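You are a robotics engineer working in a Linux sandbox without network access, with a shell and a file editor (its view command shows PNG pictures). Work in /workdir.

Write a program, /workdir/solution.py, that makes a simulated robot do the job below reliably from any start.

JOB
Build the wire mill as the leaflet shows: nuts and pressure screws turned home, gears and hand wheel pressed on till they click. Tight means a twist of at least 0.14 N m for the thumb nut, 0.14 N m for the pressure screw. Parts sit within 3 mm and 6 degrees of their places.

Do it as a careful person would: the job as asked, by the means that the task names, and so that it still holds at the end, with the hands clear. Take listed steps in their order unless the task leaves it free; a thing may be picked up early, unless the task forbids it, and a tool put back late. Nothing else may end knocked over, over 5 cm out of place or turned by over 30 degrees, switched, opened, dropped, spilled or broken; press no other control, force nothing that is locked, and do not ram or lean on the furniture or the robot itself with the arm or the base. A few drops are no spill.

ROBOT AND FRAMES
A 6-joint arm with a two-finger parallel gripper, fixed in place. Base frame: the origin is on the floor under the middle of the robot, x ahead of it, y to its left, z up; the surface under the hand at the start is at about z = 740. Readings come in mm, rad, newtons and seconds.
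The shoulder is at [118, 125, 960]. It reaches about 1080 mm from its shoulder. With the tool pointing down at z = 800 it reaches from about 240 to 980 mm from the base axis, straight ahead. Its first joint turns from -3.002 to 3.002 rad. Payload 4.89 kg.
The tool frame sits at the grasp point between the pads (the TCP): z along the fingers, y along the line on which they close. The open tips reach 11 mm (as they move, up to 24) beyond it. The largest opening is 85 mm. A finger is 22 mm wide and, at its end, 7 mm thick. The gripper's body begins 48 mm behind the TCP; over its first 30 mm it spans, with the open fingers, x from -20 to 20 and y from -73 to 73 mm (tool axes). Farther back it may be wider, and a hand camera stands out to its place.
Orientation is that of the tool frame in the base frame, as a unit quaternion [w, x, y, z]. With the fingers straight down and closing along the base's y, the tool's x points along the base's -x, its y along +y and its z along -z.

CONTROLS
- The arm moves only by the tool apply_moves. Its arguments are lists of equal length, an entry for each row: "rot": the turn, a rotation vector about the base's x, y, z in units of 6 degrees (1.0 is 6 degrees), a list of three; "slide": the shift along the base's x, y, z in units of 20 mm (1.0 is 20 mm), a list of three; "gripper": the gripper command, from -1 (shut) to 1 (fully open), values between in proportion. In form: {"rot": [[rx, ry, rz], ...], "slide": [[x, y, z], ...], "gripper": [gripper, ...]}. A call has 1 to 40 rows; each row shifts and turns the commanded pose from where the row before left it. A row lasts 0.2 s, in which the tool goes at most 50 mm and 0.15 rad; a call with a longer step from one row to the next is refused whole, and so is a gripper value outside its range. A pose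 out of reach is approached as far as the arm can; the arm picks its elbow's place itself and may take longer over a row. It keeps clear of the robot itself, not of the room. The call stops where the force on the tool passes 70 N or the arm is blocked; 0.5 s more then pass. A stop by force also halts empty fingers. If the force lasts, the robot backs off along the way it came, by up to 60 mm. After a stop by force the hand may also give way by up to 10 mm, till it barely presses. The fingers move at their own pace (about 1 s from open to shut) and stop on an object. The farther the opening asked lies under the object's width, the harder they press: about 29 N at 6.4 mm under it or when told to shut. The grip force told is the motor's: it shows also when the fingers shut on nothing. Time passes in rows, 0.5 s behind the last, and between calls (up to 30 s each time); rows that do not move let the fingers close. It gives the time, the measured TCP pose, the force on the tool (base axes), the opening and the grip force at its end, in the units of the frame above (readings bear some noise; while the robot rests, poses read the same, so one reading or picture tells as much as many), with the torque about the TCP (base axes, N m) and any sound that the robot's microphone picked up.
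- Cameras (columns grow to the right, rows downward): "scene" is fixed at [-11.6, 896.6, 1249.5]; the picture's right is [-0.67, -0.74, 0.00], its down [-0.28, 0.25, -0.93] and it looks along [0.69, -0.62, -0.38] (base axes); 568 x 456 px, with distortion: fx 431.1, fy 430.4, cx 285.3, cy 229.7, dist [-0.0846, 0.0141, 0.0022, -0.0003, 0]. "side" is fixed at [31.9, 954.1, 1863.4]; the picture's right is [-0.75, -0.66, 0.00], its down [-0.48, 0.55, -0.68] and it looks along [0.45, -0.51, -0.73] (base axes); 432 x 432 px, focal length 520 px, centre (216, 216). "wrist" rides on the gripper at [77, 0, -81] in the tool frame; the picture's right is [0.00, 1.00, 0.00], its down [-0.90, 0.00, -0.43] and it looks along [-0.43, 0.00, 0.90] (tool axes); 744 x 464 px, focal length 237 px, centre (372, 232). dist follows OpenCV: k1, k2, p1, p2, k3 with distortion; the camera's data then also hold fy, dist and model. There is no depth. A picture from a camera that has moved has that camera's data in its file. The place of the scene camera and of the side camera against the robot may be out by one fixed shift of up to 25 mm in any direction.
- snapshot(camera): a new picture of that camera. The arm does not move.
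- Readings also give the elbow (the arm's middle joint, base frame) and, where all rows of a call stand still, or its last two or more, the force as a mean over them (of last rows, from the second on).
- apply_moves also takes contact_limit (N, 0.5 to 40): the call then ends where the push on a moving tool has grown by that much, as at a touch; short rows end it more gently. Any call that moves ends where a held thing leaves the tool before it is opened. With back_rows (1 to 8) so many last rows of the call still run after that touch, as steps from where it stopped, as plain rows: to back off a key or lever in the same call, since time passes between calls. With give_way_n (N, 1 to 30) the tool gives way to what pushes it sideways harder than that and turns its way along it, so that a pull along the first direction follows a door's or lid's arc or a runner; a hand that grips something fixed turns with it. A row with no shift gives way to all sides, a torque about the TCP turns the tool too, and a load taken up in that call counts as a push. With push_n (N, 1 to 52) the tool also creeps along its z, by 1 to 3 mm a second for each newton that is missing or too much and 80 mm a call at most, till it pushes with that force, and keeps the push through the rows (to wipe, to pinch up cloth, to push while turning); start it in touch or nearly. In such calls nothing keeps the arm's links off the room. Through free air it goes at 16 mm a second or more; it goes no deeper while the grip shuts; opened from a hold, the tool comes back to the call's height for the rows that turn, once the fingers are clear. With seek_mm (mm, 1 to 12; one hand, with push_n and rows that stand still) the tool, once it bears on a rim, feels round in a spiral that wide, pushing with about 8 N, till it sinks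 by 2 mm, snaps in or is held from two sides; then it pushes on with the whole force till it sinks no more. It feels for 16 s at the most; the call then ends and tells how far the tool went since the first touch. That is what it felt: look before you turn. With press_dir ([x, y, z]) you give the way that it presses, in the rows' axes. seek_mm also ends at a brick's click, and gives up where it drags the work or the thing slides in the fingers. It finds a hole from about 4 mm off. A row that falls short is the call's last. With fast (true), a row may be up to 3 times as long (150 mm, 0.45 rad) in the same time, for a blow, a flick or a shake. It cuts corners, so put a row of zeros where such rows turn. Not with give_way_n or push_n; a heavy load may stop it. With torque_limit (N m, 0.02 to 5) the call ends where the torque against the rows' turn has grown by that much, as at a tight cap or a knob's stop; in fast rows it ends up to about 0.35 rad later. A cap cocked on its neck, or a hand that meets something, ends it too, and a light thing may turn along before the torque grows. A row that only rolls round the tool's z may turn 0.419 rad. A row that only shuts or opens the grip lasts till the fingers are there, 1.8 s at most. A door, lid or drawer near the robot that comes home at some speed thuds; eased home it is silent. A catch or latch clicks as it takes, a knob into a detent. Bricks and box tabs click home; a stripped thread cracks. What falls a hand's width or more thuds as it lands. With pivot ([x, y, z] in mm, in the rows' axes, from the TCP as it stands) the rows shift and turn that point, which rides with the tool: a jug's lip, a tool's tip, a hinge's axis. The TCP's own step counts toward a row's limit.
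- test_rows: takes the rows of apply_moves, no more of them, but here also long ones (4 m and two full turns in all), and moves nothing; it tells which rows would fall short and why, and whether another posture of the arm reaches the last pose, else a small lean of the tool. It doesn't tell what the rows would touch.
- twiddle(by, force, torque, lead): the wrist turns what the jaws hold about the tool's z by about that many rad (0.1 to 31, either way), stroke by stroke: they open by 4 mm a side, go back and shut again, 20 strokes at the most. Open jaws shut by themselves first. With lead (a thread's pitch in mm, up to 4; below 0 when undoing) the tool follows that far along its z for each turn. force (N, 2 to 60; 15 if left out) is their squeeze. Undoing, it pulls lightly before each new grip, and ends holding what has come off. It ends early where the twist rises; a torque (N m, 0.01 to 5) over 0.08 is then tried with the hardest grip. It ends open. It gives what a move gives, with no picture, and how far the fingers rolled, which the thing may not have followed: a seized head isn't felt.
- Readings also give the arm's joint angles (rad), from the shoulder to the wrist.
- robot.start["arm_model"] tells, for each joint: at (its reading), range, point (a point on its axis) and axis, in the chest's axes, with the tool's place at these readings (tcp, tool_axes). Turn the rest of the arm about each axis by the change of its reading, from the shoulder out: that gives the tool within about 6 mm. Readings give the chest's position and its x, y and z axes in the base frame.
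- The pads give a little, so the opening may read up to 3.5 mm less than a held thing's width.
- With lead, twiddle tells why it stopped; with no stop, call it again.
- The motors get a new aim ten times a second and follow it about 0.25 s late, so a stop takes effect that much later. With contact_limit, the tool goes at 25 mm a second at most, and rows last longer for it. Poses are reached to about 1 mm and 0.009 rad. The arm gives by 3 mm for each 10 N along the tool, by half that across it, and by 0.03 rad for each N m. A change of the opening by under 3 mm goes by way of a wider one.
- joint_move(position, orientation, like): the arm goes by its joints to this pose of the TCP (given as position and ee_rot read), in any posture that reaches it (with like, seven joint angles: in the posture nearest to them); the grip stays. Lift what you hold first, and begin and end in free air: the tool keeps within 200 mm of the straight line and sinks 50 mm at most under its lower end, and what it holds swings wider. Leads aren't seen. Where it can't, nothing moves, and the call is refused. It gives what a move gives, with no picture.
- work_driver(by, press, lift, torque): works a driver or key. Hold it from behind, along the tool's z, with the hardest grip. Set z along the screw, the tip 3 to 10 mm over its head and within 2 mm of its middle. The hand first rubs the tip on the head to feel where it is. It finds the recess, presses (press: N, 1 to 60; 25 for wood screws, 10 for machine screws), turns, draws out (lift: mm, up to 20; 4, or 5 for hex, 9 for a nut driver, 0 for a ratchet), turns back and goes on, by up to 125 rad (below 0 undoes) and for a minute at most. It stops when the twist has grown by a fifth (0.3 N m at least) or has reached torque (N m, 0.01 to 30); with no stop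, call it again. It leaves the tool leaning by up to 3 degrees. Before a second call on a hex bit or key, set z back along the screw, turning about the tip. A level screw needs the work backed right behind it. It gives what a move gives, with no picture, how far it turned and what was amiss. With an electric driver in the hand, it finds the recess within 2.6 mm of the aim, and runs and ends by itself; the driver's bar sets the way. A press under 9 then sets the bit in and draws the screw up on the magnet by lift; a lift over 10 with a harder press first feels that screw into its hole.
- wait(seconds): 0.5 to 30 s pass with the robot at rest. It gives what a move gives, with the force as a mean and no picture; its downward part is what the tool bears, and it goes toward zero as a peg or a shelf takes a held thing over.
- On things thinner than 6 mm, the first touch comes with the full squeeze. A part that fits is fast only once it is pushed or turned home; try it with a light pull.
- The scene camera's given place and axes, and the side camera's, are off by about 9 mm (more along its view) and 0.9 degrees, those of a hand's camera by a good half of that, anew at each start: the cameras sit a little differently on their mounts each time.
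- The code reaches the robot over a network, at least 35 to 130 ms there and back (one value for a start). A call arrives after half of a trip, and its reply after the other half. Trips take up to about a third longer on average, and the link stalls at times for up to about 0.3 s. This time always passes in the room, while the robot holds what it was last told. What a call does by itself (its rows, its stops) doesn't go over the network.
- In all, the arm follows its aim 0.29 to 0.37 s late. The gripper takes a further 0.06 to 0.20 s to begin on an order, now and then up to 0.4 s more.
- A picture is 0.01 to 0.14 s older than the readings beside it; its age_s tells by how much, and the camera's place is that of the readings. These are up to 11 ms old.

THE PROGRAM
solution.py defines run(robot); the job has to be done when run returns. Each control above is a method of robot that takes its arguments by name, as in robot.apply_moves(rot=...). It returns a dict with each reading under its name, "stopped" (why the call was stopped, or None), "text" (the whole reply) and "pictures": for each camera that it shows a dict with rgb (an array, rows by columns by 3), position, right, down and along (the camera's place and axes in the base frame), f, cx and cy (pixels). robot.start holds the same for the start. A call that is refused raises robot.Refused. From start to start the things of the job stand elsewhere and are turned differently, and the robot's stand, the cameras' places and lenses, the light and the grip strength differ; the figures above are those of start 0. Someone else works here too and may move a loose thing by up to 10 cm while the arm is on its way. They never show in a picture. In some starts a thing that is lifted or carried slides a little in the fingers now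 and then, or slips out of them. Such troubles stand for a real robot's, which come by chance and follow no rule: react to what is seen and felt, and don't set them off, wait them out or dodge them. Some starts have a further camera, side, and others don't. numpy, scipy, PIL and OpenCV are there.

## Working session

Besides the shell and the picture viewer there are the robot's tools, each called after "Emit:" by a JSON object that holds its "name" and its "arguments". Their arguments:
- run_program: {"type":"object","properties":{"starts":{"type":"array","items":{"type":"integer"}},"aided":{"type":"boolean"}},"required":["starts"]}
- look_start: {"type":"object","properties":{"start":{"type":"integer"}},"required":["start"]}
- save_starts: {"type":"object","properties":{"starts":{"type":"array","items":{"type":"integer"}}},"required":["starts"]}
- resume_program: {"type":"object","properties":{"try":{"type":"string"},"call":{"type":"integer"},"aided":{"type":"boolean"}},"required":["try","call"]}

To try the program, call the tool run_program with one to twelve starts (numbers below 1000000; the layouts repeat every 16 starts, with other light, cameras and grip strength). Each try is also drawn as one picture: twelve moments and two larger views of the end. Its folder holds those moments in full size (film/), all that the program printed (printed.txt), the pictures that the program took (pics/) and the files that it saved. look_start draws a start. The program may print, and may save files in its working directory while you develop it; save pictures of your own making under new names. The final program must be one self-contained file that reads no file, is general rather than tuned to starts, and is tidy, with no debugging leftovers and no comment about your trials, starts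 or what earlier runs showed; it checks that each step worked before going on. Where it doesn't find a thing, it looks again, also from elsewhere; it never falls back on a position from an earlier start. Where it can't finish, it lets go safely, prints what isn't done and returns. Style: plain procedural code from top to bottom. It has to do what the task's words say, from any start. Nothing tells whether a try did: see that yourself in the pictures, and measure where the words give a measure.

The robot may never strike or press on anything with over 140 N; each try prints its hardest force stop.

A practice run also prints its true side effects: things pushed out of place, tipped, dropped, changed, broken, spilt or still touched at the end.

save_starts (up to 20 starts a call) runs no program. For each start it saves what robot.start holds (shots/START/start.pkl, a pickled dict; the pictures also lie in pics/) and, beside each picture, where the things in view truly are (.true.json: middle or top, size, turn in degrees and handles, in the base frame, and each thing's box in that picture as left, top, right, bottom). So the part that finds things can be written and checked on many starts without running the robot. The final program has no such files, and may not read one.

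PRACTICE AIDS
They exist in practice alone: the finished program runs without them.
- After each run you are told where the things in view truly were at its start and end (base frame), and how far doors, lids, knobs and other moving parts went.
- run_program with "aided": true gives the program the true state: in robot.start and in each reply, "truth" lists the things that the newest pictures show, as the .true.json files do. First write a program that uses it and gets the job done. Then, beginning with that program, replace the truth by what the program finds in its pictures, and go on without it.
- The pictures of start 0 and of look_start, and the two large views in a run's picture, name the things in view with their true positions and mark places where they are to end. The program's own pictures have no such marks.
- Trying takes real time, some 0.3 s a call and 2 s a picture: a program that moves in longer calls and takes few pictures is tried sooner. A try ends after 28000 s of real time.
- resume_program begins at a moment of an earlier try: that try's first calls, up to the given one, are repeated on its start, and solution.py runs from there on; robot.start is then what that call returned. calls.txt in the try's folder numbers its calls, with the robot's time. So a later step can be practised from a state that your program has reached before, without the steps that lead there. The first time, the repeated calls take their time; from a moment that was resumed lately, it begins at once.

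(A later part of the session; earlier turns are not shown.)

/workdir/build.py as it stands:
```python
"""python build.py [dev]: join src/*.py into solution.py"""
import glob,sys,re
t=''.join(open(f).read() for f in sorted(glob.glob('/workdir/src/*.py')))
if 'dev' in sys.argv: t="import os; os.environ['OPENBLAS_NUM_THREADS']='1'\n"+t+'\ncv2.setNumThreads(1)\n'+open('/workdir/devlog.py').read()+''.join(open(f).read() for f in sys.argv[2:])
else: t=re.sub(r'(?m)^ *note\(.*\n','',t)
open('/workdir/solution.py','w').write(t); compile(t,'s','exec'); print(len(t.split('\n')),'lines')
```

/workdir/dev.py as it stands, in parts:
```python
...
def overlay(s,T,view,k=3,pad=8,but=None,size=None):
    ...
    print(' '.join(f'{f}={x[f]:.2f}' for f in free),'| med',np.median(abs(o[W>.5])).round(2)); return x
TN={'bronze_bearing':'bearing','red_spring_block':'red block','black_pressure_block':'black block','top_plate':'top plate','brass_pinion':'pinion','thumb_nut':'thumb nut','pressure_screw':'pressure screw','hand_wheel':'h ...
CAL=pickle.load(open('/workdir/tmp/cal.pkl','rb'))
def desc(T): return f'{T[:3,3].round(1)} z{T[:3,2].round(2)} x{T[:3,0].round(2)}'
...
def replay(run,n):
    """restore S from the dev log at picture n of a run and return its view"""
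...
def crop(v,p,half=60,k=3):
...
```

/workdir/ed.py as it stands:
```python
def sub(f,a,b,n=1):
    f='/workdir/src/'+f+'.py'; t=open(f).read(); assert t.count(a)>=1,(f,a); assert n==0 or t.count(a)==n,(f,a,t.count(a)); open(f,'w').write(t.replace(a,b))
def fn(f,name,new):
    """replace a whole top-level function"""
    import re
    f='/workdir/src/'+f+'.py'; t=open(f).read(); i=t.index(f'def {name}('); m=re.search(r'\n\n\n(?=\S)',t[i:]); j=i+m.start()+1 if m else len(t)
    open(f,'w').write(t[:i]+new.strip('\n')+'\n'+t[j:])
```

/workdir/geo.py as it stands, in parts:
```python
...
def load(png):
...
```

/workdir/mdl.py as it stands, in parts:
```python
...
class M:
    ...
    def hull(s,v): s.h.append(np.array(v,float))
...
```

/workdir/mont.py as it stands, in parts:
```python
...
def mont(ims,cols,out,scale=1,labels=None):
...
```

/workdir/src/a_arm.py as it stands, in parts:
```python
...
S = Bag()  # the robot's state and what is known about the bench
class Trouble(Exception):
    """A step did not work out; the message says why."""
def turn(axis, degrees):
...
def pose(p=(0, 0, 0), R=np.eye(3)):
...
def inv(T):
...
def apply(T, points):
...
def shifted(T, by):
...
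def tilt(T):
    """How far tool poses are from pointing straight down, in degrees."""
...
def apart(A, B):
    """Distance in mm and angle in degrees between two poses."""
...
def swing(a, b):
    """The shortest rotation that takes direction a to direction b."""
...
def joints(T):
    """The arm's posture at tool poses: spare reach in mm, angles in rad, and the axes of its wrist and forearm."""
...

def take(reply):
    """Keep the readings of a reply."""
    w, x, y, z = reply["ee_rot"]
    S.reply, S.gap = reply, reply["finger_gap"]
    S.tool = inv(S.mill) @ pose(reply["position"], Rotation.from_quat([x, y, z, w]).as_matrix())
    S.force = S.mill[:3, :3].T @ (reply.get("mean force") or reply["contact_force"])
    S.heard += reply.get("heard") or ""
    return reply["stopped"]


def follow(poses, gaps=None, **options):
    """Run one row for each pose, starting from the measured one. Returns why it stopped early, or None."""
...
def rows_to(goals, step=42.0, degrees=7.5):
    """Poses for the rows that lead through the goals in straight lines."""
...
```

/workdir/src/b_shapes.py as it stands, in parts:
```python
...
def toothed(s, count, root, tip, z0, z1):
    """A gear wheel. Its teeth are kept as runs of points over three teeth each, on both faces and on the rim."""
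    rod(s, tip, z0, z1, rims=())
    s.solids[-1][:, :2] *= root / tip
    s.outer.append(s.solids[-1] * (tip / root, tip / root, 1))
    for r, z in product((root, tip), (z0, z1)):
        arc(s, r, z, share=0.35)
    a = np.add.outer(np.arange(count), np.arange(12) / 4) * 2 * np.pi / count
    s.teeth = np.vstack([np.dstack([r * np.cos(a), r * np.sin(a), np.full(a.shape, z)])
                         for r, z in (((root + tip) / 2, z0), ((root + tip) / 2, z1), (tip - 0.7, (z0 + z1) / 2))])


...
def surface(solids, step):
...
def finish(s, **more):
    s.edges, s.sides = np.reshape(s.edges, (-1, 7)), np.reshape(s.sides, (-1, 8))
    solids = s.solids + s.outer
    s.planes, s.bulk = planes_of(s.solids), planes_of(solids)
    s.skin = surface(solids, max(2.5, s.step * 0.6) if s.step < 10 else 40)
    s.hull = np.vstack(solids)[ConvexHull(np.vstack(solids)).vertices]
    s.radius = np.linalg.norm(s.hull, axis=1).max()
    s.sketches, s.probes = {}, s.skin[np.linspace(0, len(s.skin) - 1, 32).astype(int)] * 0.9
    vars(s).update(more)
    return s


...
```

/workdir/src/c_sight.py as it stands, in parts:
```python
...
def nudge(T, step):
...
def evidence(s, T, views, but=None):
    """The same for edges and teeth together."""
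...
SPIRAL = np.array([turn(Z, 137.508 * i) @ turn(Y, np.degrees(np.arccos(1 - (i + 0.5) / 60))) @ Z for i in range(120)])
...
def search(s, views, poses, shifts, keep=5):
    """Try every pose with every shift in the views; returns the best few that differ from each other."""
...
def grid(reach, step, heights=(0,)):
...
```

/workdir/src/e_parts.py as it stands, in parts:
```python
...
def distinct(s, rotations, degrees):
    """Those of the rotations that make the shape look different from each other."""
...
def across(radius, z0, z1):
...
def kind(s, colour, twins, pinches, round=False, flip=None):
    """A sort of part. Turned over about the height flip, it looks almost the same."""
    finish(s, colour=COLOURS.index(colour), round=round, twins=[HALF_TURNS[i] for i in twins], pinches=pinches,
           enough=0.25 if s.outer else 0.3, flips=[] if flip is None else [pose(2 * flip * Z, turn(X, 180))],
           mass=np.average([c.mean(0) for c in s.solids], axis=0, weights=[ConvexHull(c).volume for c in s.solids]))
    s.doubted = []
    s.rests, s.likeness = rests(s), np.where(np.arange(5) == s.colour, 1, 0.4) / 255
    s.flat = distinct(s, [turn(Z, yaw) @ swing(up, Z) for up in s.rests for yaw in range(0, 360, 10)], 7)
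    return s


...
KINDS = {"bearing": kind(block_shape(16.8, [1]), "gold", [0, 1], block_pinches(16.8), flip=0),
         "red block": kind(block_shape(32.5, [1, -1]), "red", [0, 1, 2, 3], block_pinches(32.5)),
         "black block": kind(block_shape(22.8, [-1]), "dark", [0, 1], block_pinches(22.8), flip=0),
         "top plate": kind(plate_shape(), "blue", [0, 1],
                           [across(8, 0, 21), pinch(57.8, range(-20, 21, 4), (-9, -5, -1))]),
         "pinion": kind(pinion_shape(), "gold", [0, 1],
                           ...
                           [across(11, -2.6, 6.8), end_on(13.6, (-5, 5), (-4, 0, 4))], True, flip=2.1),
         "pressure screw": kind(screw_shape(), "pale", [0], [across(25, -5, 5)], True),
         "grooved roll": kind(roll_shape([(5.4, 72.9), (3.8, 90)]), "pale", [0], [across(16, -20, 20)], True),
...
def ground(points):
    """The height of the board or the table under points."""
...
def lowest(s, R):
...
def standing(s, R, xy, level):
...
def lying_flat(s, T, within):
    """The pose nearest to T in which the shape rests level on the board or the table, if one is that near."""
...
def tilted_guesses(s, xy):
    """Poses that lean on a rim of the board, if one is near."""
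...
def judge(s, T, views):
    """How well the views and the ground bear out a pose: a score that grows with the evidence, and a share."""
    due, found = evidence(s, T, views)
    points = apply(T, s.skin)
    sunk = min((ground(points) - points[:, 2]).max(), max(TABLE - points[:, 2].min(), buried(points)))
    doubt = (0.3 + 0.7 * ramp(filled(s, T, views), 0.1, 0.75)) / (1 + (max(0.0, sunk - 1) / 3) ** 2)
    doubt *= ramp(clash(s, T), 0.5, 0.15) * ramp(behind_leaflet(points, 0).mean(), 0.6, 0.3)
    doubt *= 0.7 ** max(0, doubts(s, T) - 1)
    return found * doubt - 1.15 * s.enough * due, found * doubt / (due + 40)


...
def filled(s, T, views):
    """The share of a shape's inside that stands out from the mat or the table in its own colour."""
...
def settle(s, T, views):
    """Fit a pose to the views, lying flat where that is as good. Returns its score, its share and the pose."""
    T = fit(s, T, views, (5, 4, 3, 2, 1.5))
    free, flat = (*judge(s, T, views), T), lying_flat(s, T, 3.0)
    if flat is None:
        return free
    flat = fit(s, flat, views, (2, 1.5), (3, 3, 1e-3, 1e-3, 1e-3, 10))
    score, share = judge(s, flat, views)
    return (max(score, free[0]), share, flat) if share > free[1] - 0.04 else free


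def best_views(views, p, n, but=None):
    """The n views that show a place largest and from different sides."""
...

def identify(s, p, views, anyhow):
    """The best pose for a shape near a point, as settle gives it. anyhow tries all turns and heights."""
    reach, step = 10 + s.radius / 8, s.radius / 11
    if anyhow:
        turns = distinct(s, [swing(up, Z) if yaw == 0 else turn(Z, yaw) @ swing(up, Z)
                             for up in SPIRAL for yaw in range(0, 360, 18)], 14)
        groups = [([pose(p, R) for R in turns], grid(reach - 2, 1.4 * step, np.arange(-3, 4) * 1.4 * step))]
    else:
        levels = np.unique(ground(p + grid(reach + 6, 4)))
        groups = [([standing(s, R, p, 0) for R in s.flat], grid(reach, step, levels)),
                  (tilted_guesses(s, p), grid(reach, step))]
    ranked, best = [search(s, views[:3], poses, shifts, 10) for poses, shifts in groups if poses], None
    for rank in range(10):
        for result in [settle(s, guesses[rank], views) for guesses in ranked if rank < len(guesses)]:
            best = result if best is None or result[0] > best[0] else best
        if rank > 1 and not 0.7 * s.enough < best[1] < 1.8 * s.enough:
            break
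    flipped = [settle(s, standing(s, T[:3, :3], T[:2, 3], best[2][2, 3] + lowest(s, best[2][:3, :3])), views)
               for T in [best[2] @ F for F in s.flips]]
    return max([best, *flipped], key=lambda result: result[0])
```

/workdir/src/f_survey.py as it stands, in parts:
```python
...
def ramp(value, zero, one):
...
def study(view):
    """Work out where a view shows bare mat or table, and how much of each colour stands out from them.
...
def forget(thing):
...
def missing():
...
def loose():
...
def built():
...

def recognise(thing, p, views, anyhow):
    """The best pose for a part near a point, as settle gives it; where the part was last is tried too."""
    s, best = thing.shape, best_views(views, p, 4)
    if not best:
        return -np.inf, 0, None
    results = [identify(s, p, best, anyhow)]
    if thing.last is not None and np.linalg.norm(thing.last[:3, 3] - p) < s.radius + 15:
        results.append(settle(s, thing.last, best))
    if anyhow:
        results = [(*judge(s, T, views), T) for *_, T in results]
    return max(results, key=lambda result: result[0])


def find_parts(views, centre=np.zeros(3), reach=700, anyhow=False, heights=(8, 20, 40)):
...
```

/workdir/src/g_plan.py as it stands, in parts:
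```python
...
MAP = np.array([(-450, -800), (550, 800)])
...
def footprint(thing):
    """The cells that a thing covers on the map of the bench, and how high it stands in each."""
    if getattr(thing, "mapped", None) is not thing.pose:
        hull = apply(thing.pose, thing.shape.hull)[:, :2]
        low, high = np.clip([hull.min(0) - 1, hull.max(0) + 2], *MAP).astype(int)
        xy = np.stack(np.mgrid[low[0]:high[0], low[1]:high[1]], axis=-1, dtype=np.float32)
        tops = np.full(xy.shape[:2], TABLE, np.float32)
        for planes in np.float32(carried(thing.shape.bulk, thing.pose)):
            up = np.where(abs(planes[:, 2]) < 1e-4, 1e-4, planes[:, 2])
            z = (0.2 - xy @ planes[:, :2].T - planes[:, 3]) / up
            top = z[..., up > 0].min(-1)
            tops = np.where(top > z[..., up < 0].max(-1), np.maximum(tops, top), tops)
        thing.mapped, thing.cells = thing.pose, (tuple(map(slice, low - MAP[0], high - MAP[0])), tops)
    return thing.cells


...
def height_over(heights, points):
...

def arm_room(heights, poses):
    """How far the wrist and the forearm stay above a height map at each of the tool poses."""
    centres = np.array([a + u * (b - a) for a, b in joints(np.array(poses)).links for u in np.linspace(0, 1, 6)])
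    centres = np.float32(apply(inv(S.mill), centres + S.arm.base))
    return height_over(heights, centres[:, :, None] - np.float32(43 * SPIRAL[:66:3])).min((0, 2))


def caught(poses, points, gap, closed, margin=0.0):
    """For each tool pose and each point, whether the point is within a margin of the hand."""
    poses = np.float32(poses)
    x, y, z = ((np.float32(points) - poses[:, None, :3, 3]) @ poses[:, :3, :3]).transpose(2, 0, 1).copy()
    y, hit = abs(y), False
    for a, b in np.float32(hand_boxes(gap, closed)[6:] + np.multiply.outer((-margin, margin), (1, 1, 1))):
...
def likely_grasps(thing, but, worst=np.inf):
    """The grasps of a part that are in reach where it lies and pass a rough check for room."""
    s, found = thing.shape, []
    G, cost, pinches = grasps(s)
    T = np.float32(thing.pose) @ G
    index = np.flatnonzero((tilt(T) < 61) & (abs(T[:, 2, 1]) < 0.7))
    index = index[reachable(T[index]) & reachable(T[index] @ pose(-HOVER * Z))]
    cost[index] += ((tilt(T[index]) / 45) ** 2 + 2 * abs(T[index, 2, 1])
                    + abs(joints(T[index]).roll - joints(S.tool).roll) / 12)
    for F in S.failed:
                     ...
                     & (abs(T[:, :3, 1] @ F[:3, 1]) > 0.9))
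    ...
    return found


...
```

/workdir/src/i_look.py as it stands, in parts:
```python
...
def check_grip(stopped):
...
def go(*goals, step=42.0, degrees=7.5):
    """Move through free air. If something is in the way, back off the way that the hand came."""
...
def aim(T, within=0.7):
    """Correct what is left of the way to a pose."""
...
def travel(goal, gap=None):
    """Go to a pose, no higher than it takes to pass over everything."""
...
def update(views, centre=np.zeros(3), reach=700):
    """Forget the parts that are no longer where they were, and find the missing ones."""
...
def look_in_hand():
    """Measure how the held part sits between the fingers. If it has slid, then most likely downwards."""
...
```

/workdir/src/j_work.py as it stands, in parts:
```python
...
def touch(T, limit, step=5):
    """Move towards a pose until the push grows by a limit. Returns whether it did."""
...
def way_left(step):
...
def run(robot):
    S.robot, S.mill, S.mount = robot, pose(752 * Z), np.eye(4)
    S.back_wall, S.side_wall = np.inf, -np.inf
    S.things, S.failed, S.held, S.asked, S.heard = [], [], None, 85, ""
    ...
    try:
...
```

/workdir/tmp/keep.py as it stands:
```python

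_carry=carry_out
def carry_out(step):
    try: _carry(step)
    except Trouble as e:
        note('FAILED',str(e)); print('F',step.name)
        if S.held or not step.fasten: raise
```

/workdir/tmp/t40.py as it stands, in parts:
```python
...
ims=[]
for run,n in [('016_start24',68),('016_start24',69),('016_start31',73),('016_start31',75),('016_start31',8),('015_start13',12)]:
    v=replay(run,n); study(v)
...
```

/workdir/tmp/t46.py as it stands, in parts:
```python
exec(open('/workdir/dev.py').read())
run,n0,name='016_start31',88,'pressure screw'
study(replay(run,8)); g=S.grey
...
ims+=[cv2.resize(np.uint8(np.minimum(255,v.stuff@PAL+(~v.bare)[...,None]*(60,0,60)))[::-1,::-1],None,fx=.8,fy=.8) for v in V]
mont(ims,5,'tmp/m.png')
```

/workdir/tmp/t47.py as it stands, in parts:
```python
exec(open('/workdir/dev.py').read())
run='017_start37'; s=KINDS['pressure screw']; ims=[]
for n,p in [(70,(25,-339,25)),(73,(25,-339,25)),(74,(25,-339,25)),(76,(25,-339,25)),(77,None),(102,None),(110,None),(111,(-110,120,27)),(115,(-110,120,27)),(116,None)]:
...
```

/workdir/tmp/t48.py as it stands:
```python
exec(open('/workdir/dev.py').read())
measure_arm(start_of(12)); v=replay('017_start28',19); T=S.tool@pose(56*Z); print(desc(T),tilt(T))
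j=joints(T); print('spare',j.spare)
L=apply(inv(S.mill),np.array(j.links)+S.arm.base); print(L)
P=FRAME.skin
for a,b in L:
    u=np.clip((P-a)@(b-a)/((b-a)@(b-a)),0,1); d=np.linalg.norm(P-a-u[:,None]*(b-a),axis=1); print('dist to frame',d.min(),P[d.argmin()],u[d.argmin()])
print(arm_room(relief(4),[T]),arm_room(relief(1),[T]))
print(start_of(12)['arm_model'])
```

```bash
cd /workdir && cp -r src tmp/src_v017 && cat > tmp/e1.py <<'EOF'
from ed import *
# arm against the thin tops of the mill
fn('g_plan','arm_room','''
def arm_room(heights, poses):
    """How far the wrist and the forearm stay above a height map, and off the mill's studs and pin, at tool poses."""
    links = np.float32(apply(inv(S.mill), np.array(joints(np.array(poses)).links) + S.arm.base))
    start, run = links[:, 0], links[:, 1] - links[:, 0]
    centres = np.array([start + u * run for u in np.linspace(0, 1, 6, dtype=np.float32)])
    room = height_over(heights, centres[..., None, :] - np.float32(43 * SPIRAL[:66:3])).min((0, 1, 3))
    for top in [(21, 42, 136), (-21, -42, 136), (0, 0, 160 if len(built()) > 9 else 0)]:
        u = np.clip(np.sum((top - start) * run, -1) / np.sum(run * run, -1), 0, 1)
        room = np.minimum(room, np.linalg.norm(start + u[..., None] * run - top, axis=-1).min(0) - 46)
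    return room
''')
fn('a_arm','take','''
def take(reply):
    """Keep the readings of a reply. Returns why the call stopped or that the arm has met something, else None."""
    w, x, y, z = reply["ee_rot"]
    met = "leant" in reply["text"] and "leant" not in S.reply["text"]
    S.reply, S.gap = reply, reply["finger_gap"]
    S.tool = inv(S.mill) @ pose(reply["position"], Rotation.from_quat([x, y, z, w]).as_matrix())
    S.force = S.mill[:3, :3].T @ (reply.get("mean force") or reply["contact_force"])
    S.heard += reply.get("heard") or ""
    return reply["stopped"] or ("the arm leant on something" if met else None)
''')
sub('j_work','''    S.robot, S.mill, S.mount = robot, pose(752 * Z), np.eye(4)
''','''    S.robot, S.reply, S.mill, S.mount = robot, robot.start, pose(752 * Z), np.eye(4)
''')
# toothed parts rest on their cores
sub('b_shapes','''    s.solids[-1][:, :2] *= root / tip
    s.outer.append(s.solids[-1] * (tip / root, tip / root, 1))
''','''    s.outer.append(s.solids[-1].copy())
    s.solids[-1][:, :2] *= (root + 0.6) / tip
''')
sub('b_shapes','''    s.hull = np.vstack(solids)[ConvexHull(np.vstack(solids)).vertices]
''','''    s.hull = np.vstack(s.solids)[ConvexHull(np.vstack(s.solids)).vertices]
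''')
sub('g_plan','''np.clip([hull.min(0) - 1, hull.max(0) + 2], *MAP)''','''np.clip([hull.min(0) - 4, hull.max(0) + 5], *MAP)''')
sub('e_parts','''(1 + (max(0.0, sunk - 1) / 3) ** 2)''','''(1 + (max(0.0, sunk - 1 - 2 * len(s.outer)) / 3) ** 2)''')
sub('e_parts','''    doubt = (0.3 + 0.7 * ramp(filled(s, T, views), 0.1, 0.75)) / (1 +''','''    doubt = 0.3 + 0.7 * ramp(filled(s, T, views), 0.1, 0.75)
    doubt /= (1 +''')
sub('e_parts','''    doubt /= (1 + (max(0.0, sunk - 1 - 2 * len(s.outer)) / 3) ** 2)''','''    doubt /= 1 + (max(0.0, sunk - 1 - 2 * len(s.outer)) / 3) ** 2''')
# flipped screws
sub('e_parts','''[across(25, -5, 5)], True),''','''[across(25, -5, 5)], True, flip=-0.1),''')
sub('e_parts','''    flipped = [settle(s, standing(s, T[:3, :3], T[:2, 3], best[2][2, 3] + lowest(s, best[2][:3, :3])), views)
               for T in [best[2] @ F for F in s.flips]]
    return max([best, *flipped], key=lambda result: result[0])''','''    return max([best, *[settle(s, best[2] @ F, views) for F in s.flips]], key=lambda result: result[0])''')
sub('g_plan','''    cost[index] += ((tilt(T[index]) / 45) ** 2 + 2 * abs(T[index, 2, 1])
''','''    cost[index] += ((tilt(T[index]) / 45) ** 2 + 2 * abs(T[index, 2, 1]) + 1.5 * np.minimum(0, T[index, 2, 0]) ** 2
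''')
fn('j_work','insert','''
def seek(step, reach):
    """Push the held part along its way and feel round for the way in."""
    check_grip(follow([S.tool] * 3, push_n=8, seek_mm=reach, press_dir=(S.mill[:3, :3] @ step.way).tolist()))
    note('sought', way_left(step), S.force)


def slide_in(step, drop):
    """Slide the held part on till it is drop mm short of its place. Returns whether it got there."""
    for _ in range(4):
        met = touch(shifted(S.tool, step.way * min(max(6, way_left(step) - step.entry + 6), way_left(step) - drop)), 4, 2)
        note('entered', met, way_left(step), S.force)
        if way_left(step) < step.entry - 3.5:
            met = touch(shifted(S.tool, step.way * (way_left(step) - drop)), 8)
            note('deep', met, way_left(step), drop, S.force)
            if not met or way_left(step) < drop + 2.5:
                return True
        seek(step, 3)
        if not drop + 2.5 < way_left(step) < step.entry - 3.5:
            break
    return way_left(step) < drop + 2.5


def stand_in(step):
    """Lower a screw till it touches. Returns whether its tip is in the hole, where it is held from the side."""
    met = touch(shifted(S.tool, (way_left(step) + 6) * step.way), 4, 2)
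    note('entered', met, way_left(step), S.force)
    for again in (False, True) if met else ():
        if again or way_left(step) > 2:
            seek(step, 3 + 3 * again)
        eased = shifted(S.tool, Z)
        go(eased)
        held = touch(eased @ pose(4 * Y), 4, 1)
        note('felt', held, apart(S.tool, eased)[0], way_left(step), S.force)
        go(shifted(eased, -Z))
        if held:
            return True
    return False


def insert(step, plan):
    """Bring the held part to its place, feeling for the way in where it bears on a rim."""
    def short_by(mm):
        return shifted(plan.seat @ inv(S.hold), -step.way * mm)

    travel(short_by(step.entry + step.lead))
    for _ in range(3):
        look_in_hand()
        go(short_by(step.entry + step.lead))
        if not touch(short_by(step.entry + 3), 6):
            aim(short_by(step.entry + 3))
        if stand_in(step) if step.name == "pressure screw" else slide_in(step, plan.drop):
            return
        go(shifted(S.tool, -step.way * (step.entry + step.lead - way_left(step))), step=8)
    raise Trouble(f"the {step.name} does not go into its place")
''')
EOF
PYTHONPATH=. python tmp/e1.py; python tmp/t48.py | sed -n '/dist/,$p' | head -6; python - <<'EOF'
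import pickle
s=pickle.load(open('/workdir/shots/3/start.pkl','rb')); print(list(s)); print(s.get('text','')[:300])
EOF
cat > tmp/t44.py <<'EOF'
exec(open('/workdir/dev.py').read())
def note(*a):
    if a[0]=='find' and a[5] is not None and a[2]>.2: print('  find',a[1],round(a[2],2),round(a[4],2),desc(a[5]))
for run,ns,p in [('016_start24',(67,68,69),(-130,-130)),('016_start31',(73,74,75),(-120,-102)),('017_start37',(66,67,68),(0,-350)),('017_start37',(70,71,72),(25,-339)),('017_start37',(73,74,75),(25,-339)),('017_start37',(143,144,145),(-71,-200)),('017_start37',(104,105,106),(-116,-108)),('017_start37',(112,113,114),(-110,120))]:
    study(replay(run,8)); g=S.grey
    V=[replay(run,n) for n in ns]; S.grey=g
    print(run,ns,[t.name for t in missing()],[(apply(inv(S.mill),t['centre']).round(1),t['tilt']) for t in S.truth if t['name']=='pressure screw']); t=time.time()
    update(V,np.array([*p,10.]),230); print('  ->',[t.name for t in missing()],round(time.time()-t),[apply(t.pose,(0,0,-16.9)).round(1) for t in loose() if t.name=='pressure screw'])
EOF
python tmp/t44.py
```

```text
dist to frame 101.29883660354602 [ 22.5  44.6 136. ] 0.2925989302350399
dist to frame 35.277140359105964 [ 19.44  39.45 134.03] 0.9697084216178518
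dist to frame 35.84678933303721 [ 19.44  39.45 134.03] 0.0
dist to frame 79.59133617964795 [ 29.  -50.  110.4] 0.014925635569139915
[-10.76] [-10.76]
{'at': [-1.19433, -0.2049, 0.0, 1.87483, 1.67063, 1.57167, -1.19555], 'range': [[-2.96706, 2.96706], [-1.65806, 1.95477], [0.0, 0.0], [0.03491, 2.86234], [-1.15192, 4.76475], [-2.96706, 2.96706], [-3.05433, 3.05433]], 'point': [[60.0, 0.0, 0.0], [188.3, 50.7, 0.0], [188.3, 50.7, 0.0], [34.7, 83.0, 416.1], [178.1, -279.8, 377.3], [296.2, -233.1, 377.3], [332.9, -326.2, 277.4]], 'axis': [[0.0, 0.0, 1.0], [0.93, 0.3676, 0.0], [0.0, 0.0, 0.0], [0.93, 0.3676, 0.0], [-0.93, -0.3676, 0.0], [-0.3676, 0.93, -0.0008], [-0.0005, -0.001, -1.0]], 'slides': [False, False, False, False, False, False, False], 'tcp': [332.8, -326.3, 135.3], 'tool_axes': [[-1.0, -0.0011, 0.0005], [-0.0011, 1.0, -0.001], [-0.0005, -0.001, -1.0]]}
['stopped', 'text', 'time_s', 'position', 'ee_rot', 'contact_force', 'ft_torque', 'finger_gap', 'grip_force', 'joint angles', 'elbow', 'chest position', 'chest axes', 'pictures', 'arm_model']
time_s: 0.0
position: [235.4, 525.7, 1066.3]
ee_rot: [0.0, 0.0, 1.0, 0.0]
contact_force: [0.0, 0.0, -0.5]
ft_torque: [-0.03, -0.02, 0.0]
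finger_gap: 85.4
grip_force: 0.0
joint angles: [1.005, 0.124, 0.0, 1.635, 1.759, 1.571, 1.005]
elbow: [81.9, 47.9, 1382.1]
chest position: [-0.2, 0.1, 960.0]
chest
016_start24 (67, 68, 69) ['pressure screw'] [(array([  99.1, -366.1,   22.7]), 0)]
  find pressure screw 0.48 0.63 [-126.2 -128.9   24.2] z[-0.86 -0.    0.52] x[ 0.51 -0.16  0.84]
  -> [] 1 [array([-111.7, -128.8,   15.5]), array([  99.2, -366.4,   23.3])]
016_start31 (73, 74, 75) ['pressure screw'] [(array([  0. ,  41.1, 129.8]), 0)]
  find pressure screw 0.44 0.72 [-119.6 -102.4   25.4] z[ 0.18 -0.98 -0.  ] x[0.12 0.02 0.99]
  -> [] 2 [array([-122.7,  -85.8,   25.4])]
017_start37 (66, 67, 68) ['pressure screw'] [(array([ -18.2, -354.1,   14.9]), 58)]
  find pressure screw 0.48 0.72 [  -3.5 -354.4   24.3] z[ 0.86 -0.02  0.52] x[-0.52 -0.13  0.85]
  -> [] 2 [array([ -18. , -354. ,   15.5])]
017_start37 (70, 71, 72) ['pressure screw'] [(array([  12.8, -338.1,   33.9]), 129)]
  find pressure screw 0.5 0.77 [  26.3 -338.6   23.4] z[ 0.79  0.   -0.61] x[ 0.61 -0.12  0.78]
  -> [] 2 [array([  12.9, -338.6,   33.7])]
017_start37 (73, 74, 75) ['pressure screw'] [(array([  12.8, -338.1,   33.9]), 129)]
  find pressure screw 0.54 0.79 [  26.8 -338.5   22.5] z[ 0.8   0.01 -0.6 ] x[ 0.6  -0.16  0.79]
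  -> [] 1 [array([  13.3, -338.7,   32.6])]
017_start37 (143, 144, 145) ['pressure screw'] [(array([ -71.2, -197.1,   32.9]), 148)]
  find pressure screw 0.35 0.71 [ -71.4 -200.5   23.7] z[ 0.22 -0.84 -0.49] x[ 0.09 -0.49  0.87]
  -> [] 3 [array([ -75.1, -186.3,   32.1])]
017_start37 (104, 105, 106) ['pressure screw'] [(array([-116.2, -109.1,   22.9]), 180)]
  find pressure screw 0.72 0.86 [-116.5 -108.6    3.4] z[ 0.  0. -1.] x[-0.24 -0.97 -0.  ]
  -> [] 1 [array([-116.6, -108.7,   20.3])]
017_start37 (112, 113, 114) ['pressure screw'] [(array([-115.2,  136.9,   24.9]), 90)]
  find pressure screw 0.47 0.8 [-109.2  120.2   25.3] z[ 0.35 -0.94  0.  ] x[0.15 0.05 0.99]
  -> [] 1 [array([-115.1,  136. ,   25.3])]
```

```bash
cd /workdir && cat > tmp/e1.py <<'EOF'
from ed import *
sub('e_parts','''    points = apply(T, s.skin)
    sunk =''','''    points = apply(T, s.core)
    sunk =''')
sub('e_parts','sunk - 1 - 2 * len(s.outer)','sunk - 1')
sub('b_shapes','''    s.skin = surface(solids, max(2.5, s.step * 0.6) if s.step < 10 else 40)
''','''    s.core, s.skin = [surface(some, max(2.5, s.step * 0.6) if s.step < 10 else 40) for some in (s.solids, solids)]
''')
sub('e_parts','lying_flat(s, T, 3.0)','lying_flat(s, T, 2 + s.radius / 15)')
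EOF
PYTHONPATH=. python tmp/e1.py; cat > tmp/t47.py <<'EOF'
exec(open('/workdir/dev.py').read())
run='017_start37'; s=KINDS['pressure screw']; ims=[]
study(replay(run,8)); g=S.grey
V=[replay(run,n) for n in (143,144,145)]; S.grey=g
update(V,np.array([-71,-200,10.]),230); th=[t for t in loose() if t.shape is s][0]; print(desc(th.pose),th.sure)
ims=[crop(v,(-71,-200,25),50,3) for v in V]+[overlay(s,th.pose,v,but=th,size=300,pad=15) for v in V]
T0=th.pose; forget(th)
for a in range(100,181,10):
    z=turn(X,a)@Z; T=pose(np.array([-71.2,-197.1,32.9])+16.9*z,swing(Z,z)); r=settle(s,T,V); print(a,round(r[0]),round(r[1],2),desc(r[2]),np.round(evidence(s,r[2],V)))
mont(ims,3,'tmp/m.png')
EOF
python tmp/t47.py
```

```text
[ -71.1 -200.8   24.5] z[-0.15  0.84  0.52] x[-0.99 -0.17  0.  ] 1.5215421235296909
100 -182 0.12 [ -70.3 -214.8   26.9] z[-0.02 -0.99 -0.16] x[ 1.   -0.03  0.09] [1101.  148.]
110 -235 0.07 [ -69.  -213.9   20.4] z[ 0.04 -0.92 -0.39] x[1.   0.04 0.02] [1083.  225.]
120 -171 0.14 [ -70.1 -210.    18.2] z[ 0.06 -0.78 -0.63] x[1.   0.05 0.03] [1171.  404.]
130 -133 0.17 [ -69.9 -208.3   15.9] z[ 0.03 -0.69 -0.72] x[ 1.   -0.04  0.08] [1182.  626.]
140 413 0.61 [ -71.7 -205.8   18.3] z[-0.03 -0.53 -0.85] x[ 1.   -0.01 -0.03] [1203.  778.]
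150 401 0.6 [ -71.8 -205.8   18.4] z[-0.03 -0.53 -0.85] x[ 1.    0.02 -0.04] [1208.  778.]
160 325 0.54 [ -72.1 -204.5   19.5] z[-0.05 -0.43 -0.9 ] x[ 1.    0.01 -0.06] [1186.  666.]
170 174 0.42 [ -72.2 -203.1   19.3] z[ 0.02 -0.31 -0.95] x[ 1.   -0.02  0.02] [1197.  518.]
180 -44 0.24 [ -73.4 -199.7   20.8] z[-0.01 -0.16 -0.99] x[-0.24 -0.96  0.16] [1223.  320.]
```

View /workdir/tmp/m.png

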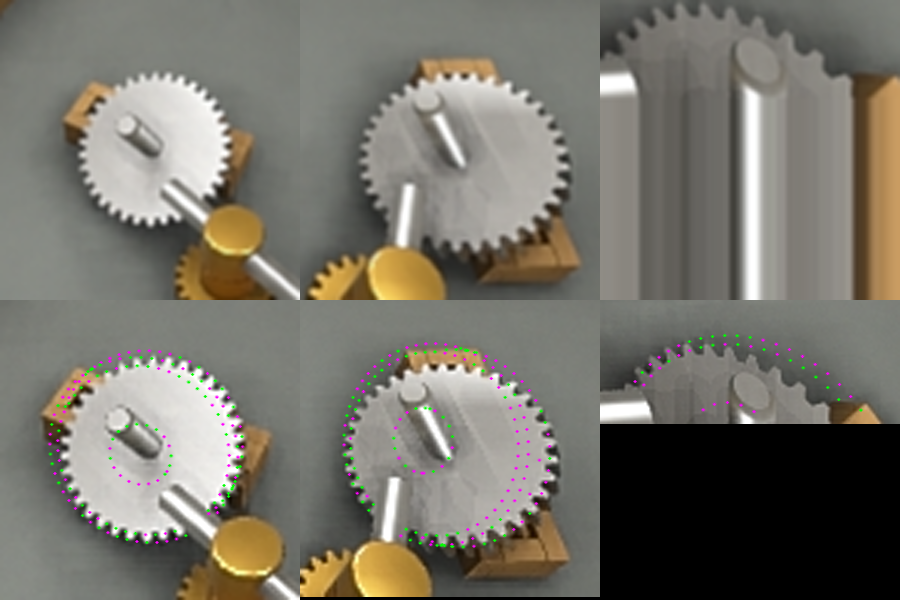

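```bash
cd /workdir && cat > tmp/e1.py <<'EOF'
from ed import *
fn('e_parts','identify','''
def identify(s, p, views, anyhow):
    """The best pose for a shape near a point, as settle gives it. anyhow tries all turns and heights too."""
    reach, step = 10 + s.radius / 8, s.radius / 11
    levels = np.unique(ground(p + grid(reach + 6, 4)))
    groups = [([standing(s, R, p, 0) for R in s.flat], grid(reach, step, levels)),
              (tilted_guesses(s, p), grid(reach, step))]
    if anyhow:
        s.turns = s.turns or list(distinct(s, [turn(Z, yaw) @ swing(up, Z)
                                               for up in SPIRAL for yaw in range(0, 360, 18)], 14))
        groups.append(([pose(p, R) for R in s.turns], grid(reach - 2, 1.4 * step, np.arange(-3, 4) * 1.4 * step)))
    ranked, best = [search(s, views[:3], poses, shifts, 10) for poses, shifts in groups if poses], None
    for rank in range(10):
        for result in [settle(s, guesses[rank], views) for guesses in ranked if rank < len(guesses)]:
            best = result if best is None or result[0] > best[0] else best
        if rank > 1 and not 0.7 * s.enough < best[1] < 1.8 * s.enough:
            break
    return max([best, *[settle(s, best[2] @ F, views) for F in s.flips]], key=lambda result: result[0])
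''')
sub('e_parts','    s.doubted = []\n','    s.doubted, s.turns = [], []\n')
fn('f_survey','recognise','''
def recognise(thing, p, views, anyhow):
    """The best pose for a part near a point, as settle gives it. A part that has been lost may lie anyhow."""
    s, best = thing.shape, best_views(views, p, 4)
    if not best:
        return -np.inf, 0, None
    if thing.last is None and not anyhow:
        return identify(s, p, best, False)
    poses = [identify(s, p, best, True)[2]]
    if thing.last is not None and np.linalg.norm(thing.last[:3, 3] - p) < s.radius + 15:
        poses.append(settle(s, thing.last, best)[2])
    return max([(*judge(s, T, views), T) for T in poses], key=lambda result: result[0])
''')
EOF
PYTHONPATH=. python tmp/e1.py; sed -i 's/^    print(run,ns,/    for t in missing(): t.last=pose((900,0,0))\n    print(run,ns,/' tmp/t44.py; python tmp/t44.py
```

```text
016_start24 (67, 68, 69) ['pressure screw'] [(array([  99.1, -366.1,   22.7]), 0)]
  find pressure screw 0.48 0.63 [-126.2 -128.9   24.2] z[-0.86 -0.    0.52] x[ 0.51 -0.16  0.84]
  -> [] 3 [array([-111.7, -128.8,   15.5]), array([  99.2, -366.4,   23.3])]
016_start31 (73, 74, 75) ['pressure screw'] [(array([  0. ,  41.1, 129.8]), 0)]
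  find pressure screw 0.44 0.72 [-119.6 -102.4   25.5] z[ 0.18 -0.98 -0.  ] x[-0.98 -0.18  0.09]
  -> [] 4 [array([-122.7,  -85.8,   25.5])]
017_start37 (66, 67, 68) ['pressure screw'] [(array([ -18.2, -354.1,   14.9]), 58)]
  find pressure screw 0.48 0.72 [  -3.6 -354.3   24.4] z[ 0.86 -0.02  0.52] x[ 0.44  0.56 -0.7 ]
  -> [] 2 [array([ -18. , -353.9,   15.7])]
017_start37 (70, 71, 72) ['pressure screw'] [(array([  12.8, -338.1,   33.9]), 129)]
  find pressure screw 0.52 0.77 [  26.6 -338.7   22.4] z[ 0.77 -0.   -0.63] x[-0.09  0.99 -0.11]
  -> [] 2 [array([  13.5, -338.7,   33.1])]
017_start37 (73, 74, 75) ['pressure screw'] [(array([  12.8, -338.1,   33.9]), 129)]
  find pressure screw 0.5 0.79 [  26.1 -338.5   23.1] z[ 0.69  0.11 -0.72] x[-0.5   0.79 -0.36]
  -> [] 1 [array([  14.4, -340.4,   35.2])]
017_start37 (143, 144, 145) ['pressure screw'] [(array([ -71.2, -197.1,   32.9]), 148)]
  find pressure screw 0.46 0.71 [ -73.9 -201.3   23.9] z[-0.15 -0.48 -0.86] x[ 0.01  0.87 -0.49]
  -> [] 1 [array([ -71.3, -193.2,   38.5])]
017_start37 (104, 105, 106) ['pressure screw'] [(array([-116.2, -109.1,   22.9]), 180)]
  find pressure screw 0.7 0.86 [-116.7 -108.6    6.4] z[ 0.  0. -1.] x[-0.24 -0.97 -0.  ]
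  -> [] 2 [array([-116.7, -108.6,   23.3])]
017_start37 (112, 113, 114) ['pressure screw'] [(array([-115.2,  136.9,   24.9]), 90)]
  find pressure screw 0.49 0.8 [-109.3  120.2   25.4] z[ 0.35 -0.94  0.  ] x[-0.44 -0.16  0.89]
  -> [] 2 [array([-115.1,  136. ,   25.4])]
```

```bash
cd /workdir && cat > tmp/e1.py <<'EOF'
from ed import *
sub('e_parts','''    return max([best, *[settle(s, best[2] @ F, views) for F in s.flips]], key=lambda result: result[0])
''','''    jolts = np.vstack([np.eye(6), -np.eye(6)]) * np.repeat([5, 0.17], 3) if anyhow and best[1] > 0.7 * s.enough else []
    for _ in range(4):
        score, _, T = best
        others = [T @ F for F in s.flips] + [nudge(T, jolt) for jolt in jolts]
        best = max([best, *[settle(s, other, views) for other in others]], key=lambda result: result[0])
        if best[0] < score + 15:
            break
    return best
''')
EOF
PYTHONPATH=. python tmp/e1.py;  python tmp/t44.py | grep -v '^0'
```

```text
  find pressure screw 0.48 0.63 [-126.3 -128.9   24.3] z[-0.86 -0.    0.52] x[ 0.51 -0.13  0.85]
  -> [] 5 [array([-111.8, -128.8,   15.6]), array([  99.2, -366.4,   23.3])]
  find pressure screw 0.44 0.72 [-119.7 -102.4   25.6] z[ 0.18 -0.98  0.  ] x[-0.96 -0.18  0.2 ]
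  -> [] 7 [array([-122.7,  -85.8,   25.6])]
  find pressure screw 0.5 0.72 [  -3.6 -354.3   24.3] z[ 0.86 -0.02  0.52] x[ 0.45  0.54 -0.72]
  -> [] 4 [array([ -18. , -354. ,   15.6])]
  find pressure screw 0.52 0.77 [  25.1 -338.7   23.6] z[ 0.77 -0.   -0.63] x[-0.1   0.99 -0.12]
  -> [] 3 [array([  12. , -338.7,   34.3])]
  find pressure screw 0.58 0.79 [  26.9 -338.5   22.2] z[ 0.8   0.01 -0.6 ] x[-0.32  0.86 -0.41]
  -> [] 6 [array([  13.4, -338.7,   32.4])]
  find pressure screw 0.63 0.71 [ -71.3 -206.1   17.7] z[ 0.02 -0.53 -0.85] x[ 0.17  0.84 -0.52]
  -> [] 4 [array([ -71.6, -197.2,   32.1])]
  find pressure screw 0.7 0.86 [-116.7 -108.6    6.4] z[-0. -0. -1.] x[-0.25 -0.97  0.  ]
  -> [] 4 [array([-116.7, -108.6,   23.3])]
  find pressure screw 0.51 0.8 [-109.2  120.2   25.2] z[ 0.35 -0.94  0.  ] x[-0.46 -0.17  0.87]
  -> [] 4 [array([-115.1,  136. ,   25.2])]
```

```bash
cd /workdir && (python tmp/t12.py a 0 1 2 3 4 5 6 7 > tmp/a.txt 2>&1 & python tmp/t12.py b 8 9 10 11 12 13 14 15 > tmp/b.txt 2>&1; wait); cat tmp/a.txt tmp/b.txt; grep -h -i 'left' runs/01[4-7]_*/replies.txt | cut -c1-60,100-260 | head -40
```

```text
0 39s 1.96 2.11 2.46 2.35 2.39  missing [] 
1 31s 1.85 2.12 2.51 2.32 2.43  missing [] 
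2 32s 2.00 2.17 2.57 2.44 2.43  missing [] 
3 37s 1.98 2.20 2.53 2.44 2.50  missing [] 
4 34s 2.09 2.28 2.69 2.38 2.48  missing [] 
5 29s 2.28 2.37 2.65 2.53 2.58  missing [] 
6 31s 2.17 2.40 2.71 2.51 2.52  missing [] 
7 34s 2.20 2.38 2.73 2.63 2.50  missing [] 
8 32s 1.75 1.91 2.39 1.99 2.26  missing [] 
9 42s 2.41 2.54 2.77 2.56 2.47  missing [] 
10 41s 2.05 2.34 2.67 2.41 2.44  missing [] 
11 34s 1.82 2.04 2.64 2.04 2.33  missing [] 
12 32s 2.08 2.20 2.60 2.64 2.63  missing [] 
13 38s 1.47 1.61 2.14 1.96 2.13  missing [] 
14 29s 1.95 2.16 2.63 2.47 2.45  missing [] 
15 29s 1.95 2.29 2.74 2.28 2.42  missing [] 
#269 497.8 apply_moves 25  p[-159.5,-1.4,107.2] F[0.1,-0.5,-ped in row 17: the held thing left the tool; the commanded pose is now the measured one
#357 674.8 apply_moves 10  p[-16.2,-132.9,109.5] F[0.8,0.5,-pped in row 10: the held thing left the tool; the commanded pose is now the measured one
#200 333.5 apply_moves 40  p[19.7,289.0,98.6] F[-0.0,-0.7,-0pped in row 7: the held thing left the tool; the commanded pose is now the measured one
#152 261.0 apply_moves 12  p[57.6,-98.2,153.7] F[-1.3,1.8,1.pped in row 7: the held thing left the tool; the commanded pose is now the measured one
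#56 115.3 apply_moves 13  p[-52.5,140.4,60.3] F[0.3,-0.0,0.2ped in row 2: the held thing left the tool; the commanded pose is now the measured one
#190 342.7 apply_moves 4  p[-0.9,-41.2,187.9] F[0.5,-0.1,-0.ed in row 4: the held thing left the tool; the commanded pose is now the measured one
#305 530.3 apply_moves 12  p[12.7,32.2,200.3] F[0.2,0.6,0.6]: thud | stopped in row 12: the held thing left the tool; the commanded pose is now the measured one
#312 613.8 apply_moves 10  p[-50.9,-177.6,107.7] F[0.6,0.9,-opped in row 8: the held thing left the tool; the commanded pose is now the measured one
#463 924.2 apply_moves 7  p[-10.2,169.4,63.3] F[0.3,0.8,0.5]ed in row 7: the held thing left the tool; the commanded pose is now the measured one
#64 137.0 apply_moves 14  p[13.5,-86.5,167.8] F[-0.9,-0.7,-4pped in row 8: the held thing left the tool; the commanded pose is now the measured one
#200 342.8 apply_moves 40  p[14.8,226.3,113.2] F[0.0,0.5,0.2 in row 15: the held thing left the tool; the commanded pose is now the measured one
#171 297.4 apply_moves 11  p[-119.8,-54.3,142.9] F[0.9,-0.9,stopped in row 7: the held thing left the tool; the commanded pose is now the measured one
#309 608.6 apply_moves 12  p[-40.4,-159.2,120.5] F[0.1,-0.2,opped in row 10: the held thing left the tool; the commanded pose is now the measured one
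#412 777.0 apply_moves 3  p[-89.5,-128.3,73.9] F[-0.4,-0.1,1pped in row 3: the held thing left the tool; the commanded pose is now the measured one
#354 658.4 apply_moves 10  p[-28.8,-147.5,104.5] F[0.2,1.1,-opped in row 9: the held thing left the tool; the commanded pose is now the measured one
#104 188.4 apply_moves 14  p[15.5,112.5,141.1] F[0.1,-0.1,0.ped in row 8: the held thing left the tool; the commanded pose is now the measured one
#377 742.8 apply_moves 3  p[-82.9,-412.3,54.3] F[1.2,-0.2,0.pped in row 3: the held thing left the tool; the commanded pose is now the measured one
#40 85.2 apply_moves 13  p[-131.5,188.9,94.5] F[0.6,-1.6,0.5d in row 8: the held thing left the tool; the commanded pose is now the measured one
#444 908.8 apply_moves 13  p[-17.7,-214.0,114.6] F[-0.6,-0.2topped in row 8: the held thing left the tool; the commanded pose is now the measured one
#462 935.5 apply_moves 19  p[-0.4,-285.3,92.9] F[-1.2,0.3,1.pped in row 7: the held thing left the tool; the commanded pose is now the measured one
```

```bash
cd /workdir && cat tmp/t31.py; (python tmp/t31.py 0 1 2 3 4 5 6 7 > tmp/a.txt 2>&1 & python tmp/t31.py 8 9 10 11 12 13 14 15 > tmp/b.txt 2>&1; wait); cat tmp/a.txt tmp/b.txt | cut -c1-250
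```

```text
exec(open('/workdir/dev.py').read())
def hunt(name): return [t for t in loose() if t.name==name]
for k in map(int,sys.argv[1:]):
    world(k); measure_arm(start_of(k)); S.tool=pose((0,0,200),hand(0)); out=[]; t0=time.time()
    for st in STEPS:
        msg=st.name[:9]; p=None
        for rep in range(6):
            try: th,p,direct=next_move(st)
            except Trouble as e: msg+=' BLOCKED '+str([desc(t.pose) for t in hunt(st.name)]); p=None; th=hunt(st.name)[0]; break
            if direct: break
            new=tipped(th.shape,p.seat)
            msg+=f' [{th.name[:9]} w{p.pinch.width:.0f} {tilt(th.pose@p.G):.0f}>{tilt(p.seat@p.G):.0f} up{th.pose[2,2]:.2f}>{p.seat[2,2]:.2f}>{new[2,2]:.2f} d{p.drop:.1f} c{p.cost:.1f}]'; th.pose=new
        else: msg+=' LOOP'; p=None
        if p: msg+=f' w{p.pinch.width:.0f}/{p.opening:.0f} {tilt(th.pose@p.G):.0f}>{tilt(p.seat@p.G):.0f} c{p.cost:.1f}'+(f' d{p.drop}' if p.drop else '')
        if not p or '[' in msg or p.cost>4 or tilt(th.pose@p.G)>40 : out.append(msg)
        th.pose=st.pose; th.built=True
    print(k,f'{time.time()-t0:.0f}s','\n    '.join(out),flush=True)
0 25s bearing [bearing w23 11>23 up0.84>1.00>1.00 d0.0 c2.1] w23/38 0>0 c1.5 d2.5
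    thumb nut [thumb nut w22 38>31 up0.00>0.93>1.00 d0.9 c2.7] w22/37 0>0 c1.2
    black gea w32/50 38>38 c4.1 d10.0
1 21s black gea w32/50 38>38 c4.1 d10.0
2 26s black gea w32/50 38>38 c4.2 d10.0
3 24s black gea w32/50 38>38 c4.1 d10.0
4 33s bearing [bearing w34 28>0 up0.88>1.00>1.00 d0.0 c3.6] w23/38 0>0 c1.4 d2.5
    red block [red block w34 30>38 up0.00>0.93>1.00 d0.0 c2.0] w23/38 0>0 c1.6 d2.5
    black gea w32/50 38>38 c4.1 d10.0
    pinion [pinion w30 30>53 up-0.22>0.93>1.00 d2.4 c4.9] w56/74 0>0 c1.6
5 38s bearing [bearing w34 0>0 up1.00>1.00>1.00 d0.0 c1.1] w23/38 0>0 c1.5 d2.5
    red block [red block w34 30>38 up0.00>-0.93>-1.00 d0.0 c2.0] w23/38 0>0 c1.5 d2.5
    black blo [black blo w23 14>16 up0.92>0.93>1.00 d0.0 c1.1] w23/38 0>0 c1.5 d7.5
    black gea w32/50 38>38 c4.1 d10.0
6 37s red block [red block w34 30>38 up-0.00>-0.93>-1.00 d0.0 c2.2] w23/38 0>0 c1.5 d2.5
    black blo [black blo w34 38>31 up-0.00>0.93>1.00 d0.0 c2.5] w23/38 0>0 c1.5 d7.5
    black gea w32/50 38>38 c4.2 d10.0
7 30s bearing [bearing w23 24>23 up0.92>0.93>1.00 d0.0 c2.5] w23/38 0>0 c1.5 d2.5
    bearing [bearing w34 0>0 up1.00>1.00>1.00 d0.0 c1.0] w23/38 0>0 c1.5 d2.5
    thumb nut [thumb nut w22 38>31 up-0.00>0.93>1.00 d0.0 c3.2] w22/37 0>0 c1.2
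    black gea [pressure  w50 7>8 up1.00>1.00>1.00 d0.0 c1.0] w32/50 38>38 c4.1 d10.0
8 36s thumb nut [thumb nut w22 30>30 up1.00>1.00>1.00 d0.0 c2.6] w22/37 0>0 c1.2
    black gea w32/50 38>38 c4.1 d10.0
    hand whee [pressure  w50 0>0 up1.00>1.00>1.00 d0.0 c0.9] w72/85 7>7 c1.6
9 54s red block [red block w23 23>46 up-0.00>0.93>1.00 d0.0 c1.3] w23/38 0>0 c1.5 d2.5
    thumb nut [thumb nut w22 0>0 up-0.00>0.00>0.00 d0.0 c1.8] [thumb nut w22 30>38 up0.00>0.93>1.00 d0.8 c2.4] w22/37 0>0 c1.2
    black gea w32/50 38>38 c4.1 d10.0
    hand whee [pressure  w50 0>0 up1.00>1.00>1.00 d0.0 c0.9] w72/85 7>7 c1.6
    pinion [pinion w30 3>2 up-0.21>-0.22>-0.22 d0.0 c1.8] [pinion w56 43>38 up-0.22>0.93>1.00 d0.0 c3.6] w56/74 0>0 c1.6
10 32s bearing [bearing w34 30>38 up0.00>0.93>1.00 d0.0 c2.4] w23/38 0>0 c1.4 d2.5
    thumb nut [thumb nut w22 30>38 up0.00>0.93>1.00 d0.8 c2.4] w22/37 0>0 c1.2
    black gea w32/50 38>38 c4.1 d10.0
11 39s bearing w23/30 37>0 c4.5
    bearing [bearing w23 15>15 up1.00>1.00>1.00 d0.0 c1.7] w23/38 0>0 c1.5 d2.5
    grooved r [pressure  w50 0>0 up1.00>1.00>1.00 d0.0 c1.0] w32/47 0>0 c1.2
    black gea w32/50 38>38 c4.1 d10.0
12 43s bearing w23/30 36>0 c4.6
    bearing [bearing w40 27>16 up0.94>0.93>1.00 d0.0 c7.8] w23/38 0>0 c1.5 d2.5
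    white gea [pressure  w50 0>0 up1.00>1.00>1.00 d0.0 c0.9] w32/50 0>0 c3.1 d5.0
    black gea [pressure  w50 0>0 up1.00>1.00>1.00 d0.0 c1.0] w32/50 38>38 c4.1 d10.0
13 23s black gea w32/50 38>38 c4.1 d10.0
14 29s bearing [bearing w34 0>0 up1.00>1.00>1.00 d0.0 c1.0] w23/38 0>0 c1.5 d2.5
    black gea w32/50 38>38 c4.2 d10.0
15 28s bearing [bearing w34 0>0 up1.00>1.00>1.00 d0.0 c2.2] w23/38 0>0 c1.4 d2.5
    red block [red block w32 30>30 up-0.00>0.00>0.00 d0.0 c2.7] [red block w34 22>46 up0.00>0.93>1.00 d0.0 c1.9] w23/38 0>0 c1.5 d2.5
    black gea w32/50 38>38 c4.1 d10.0
    pinion [pinion w30 30>53 up-0.20>0.93>1.00 d4.0 c5.1] w56/74 0>0 c1.6
```

```bash
cd /workdir && cat > tmp/drop.py <<'EOF'

_rng=np.random.default_rng(); _go=go; _dropped=set()
_P={'pressure screw':.6,'pinion':.6,'hand wheel':.5,'white gear':.4,'black gear':.4,'thumb nut':.3,'top plate':.3,'grooved roll':.3,'plain roll':.3}
def go(*goals, step=42.0, degrees=7.5):
    if S.held and step==48 and id(S.held) not in _dropped:
        _dropped.add(id(S.held))
        if _rng.random()<_P.get(S.held.name,.15):
            path=rows_to(goals,step,degrees); k=int(_rng.integers(1,max(2,len(path)-3)))
            follow(path[:k+4],[S.asked]*k+[min(85,S.gap+12)]*len(path[k:k+4]))
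            note('DROP',S.held.name,k,len(path),path[min(k+1,len(path)-1)])
            raise Trouble(f"the {S.held.name} slipped out of the fingers")
    _go(*goals,step=step,degrees=degrees)
EOF
python build.py dev tmp/keep.py tmp/drop.py
```

```text
2121 lines
```

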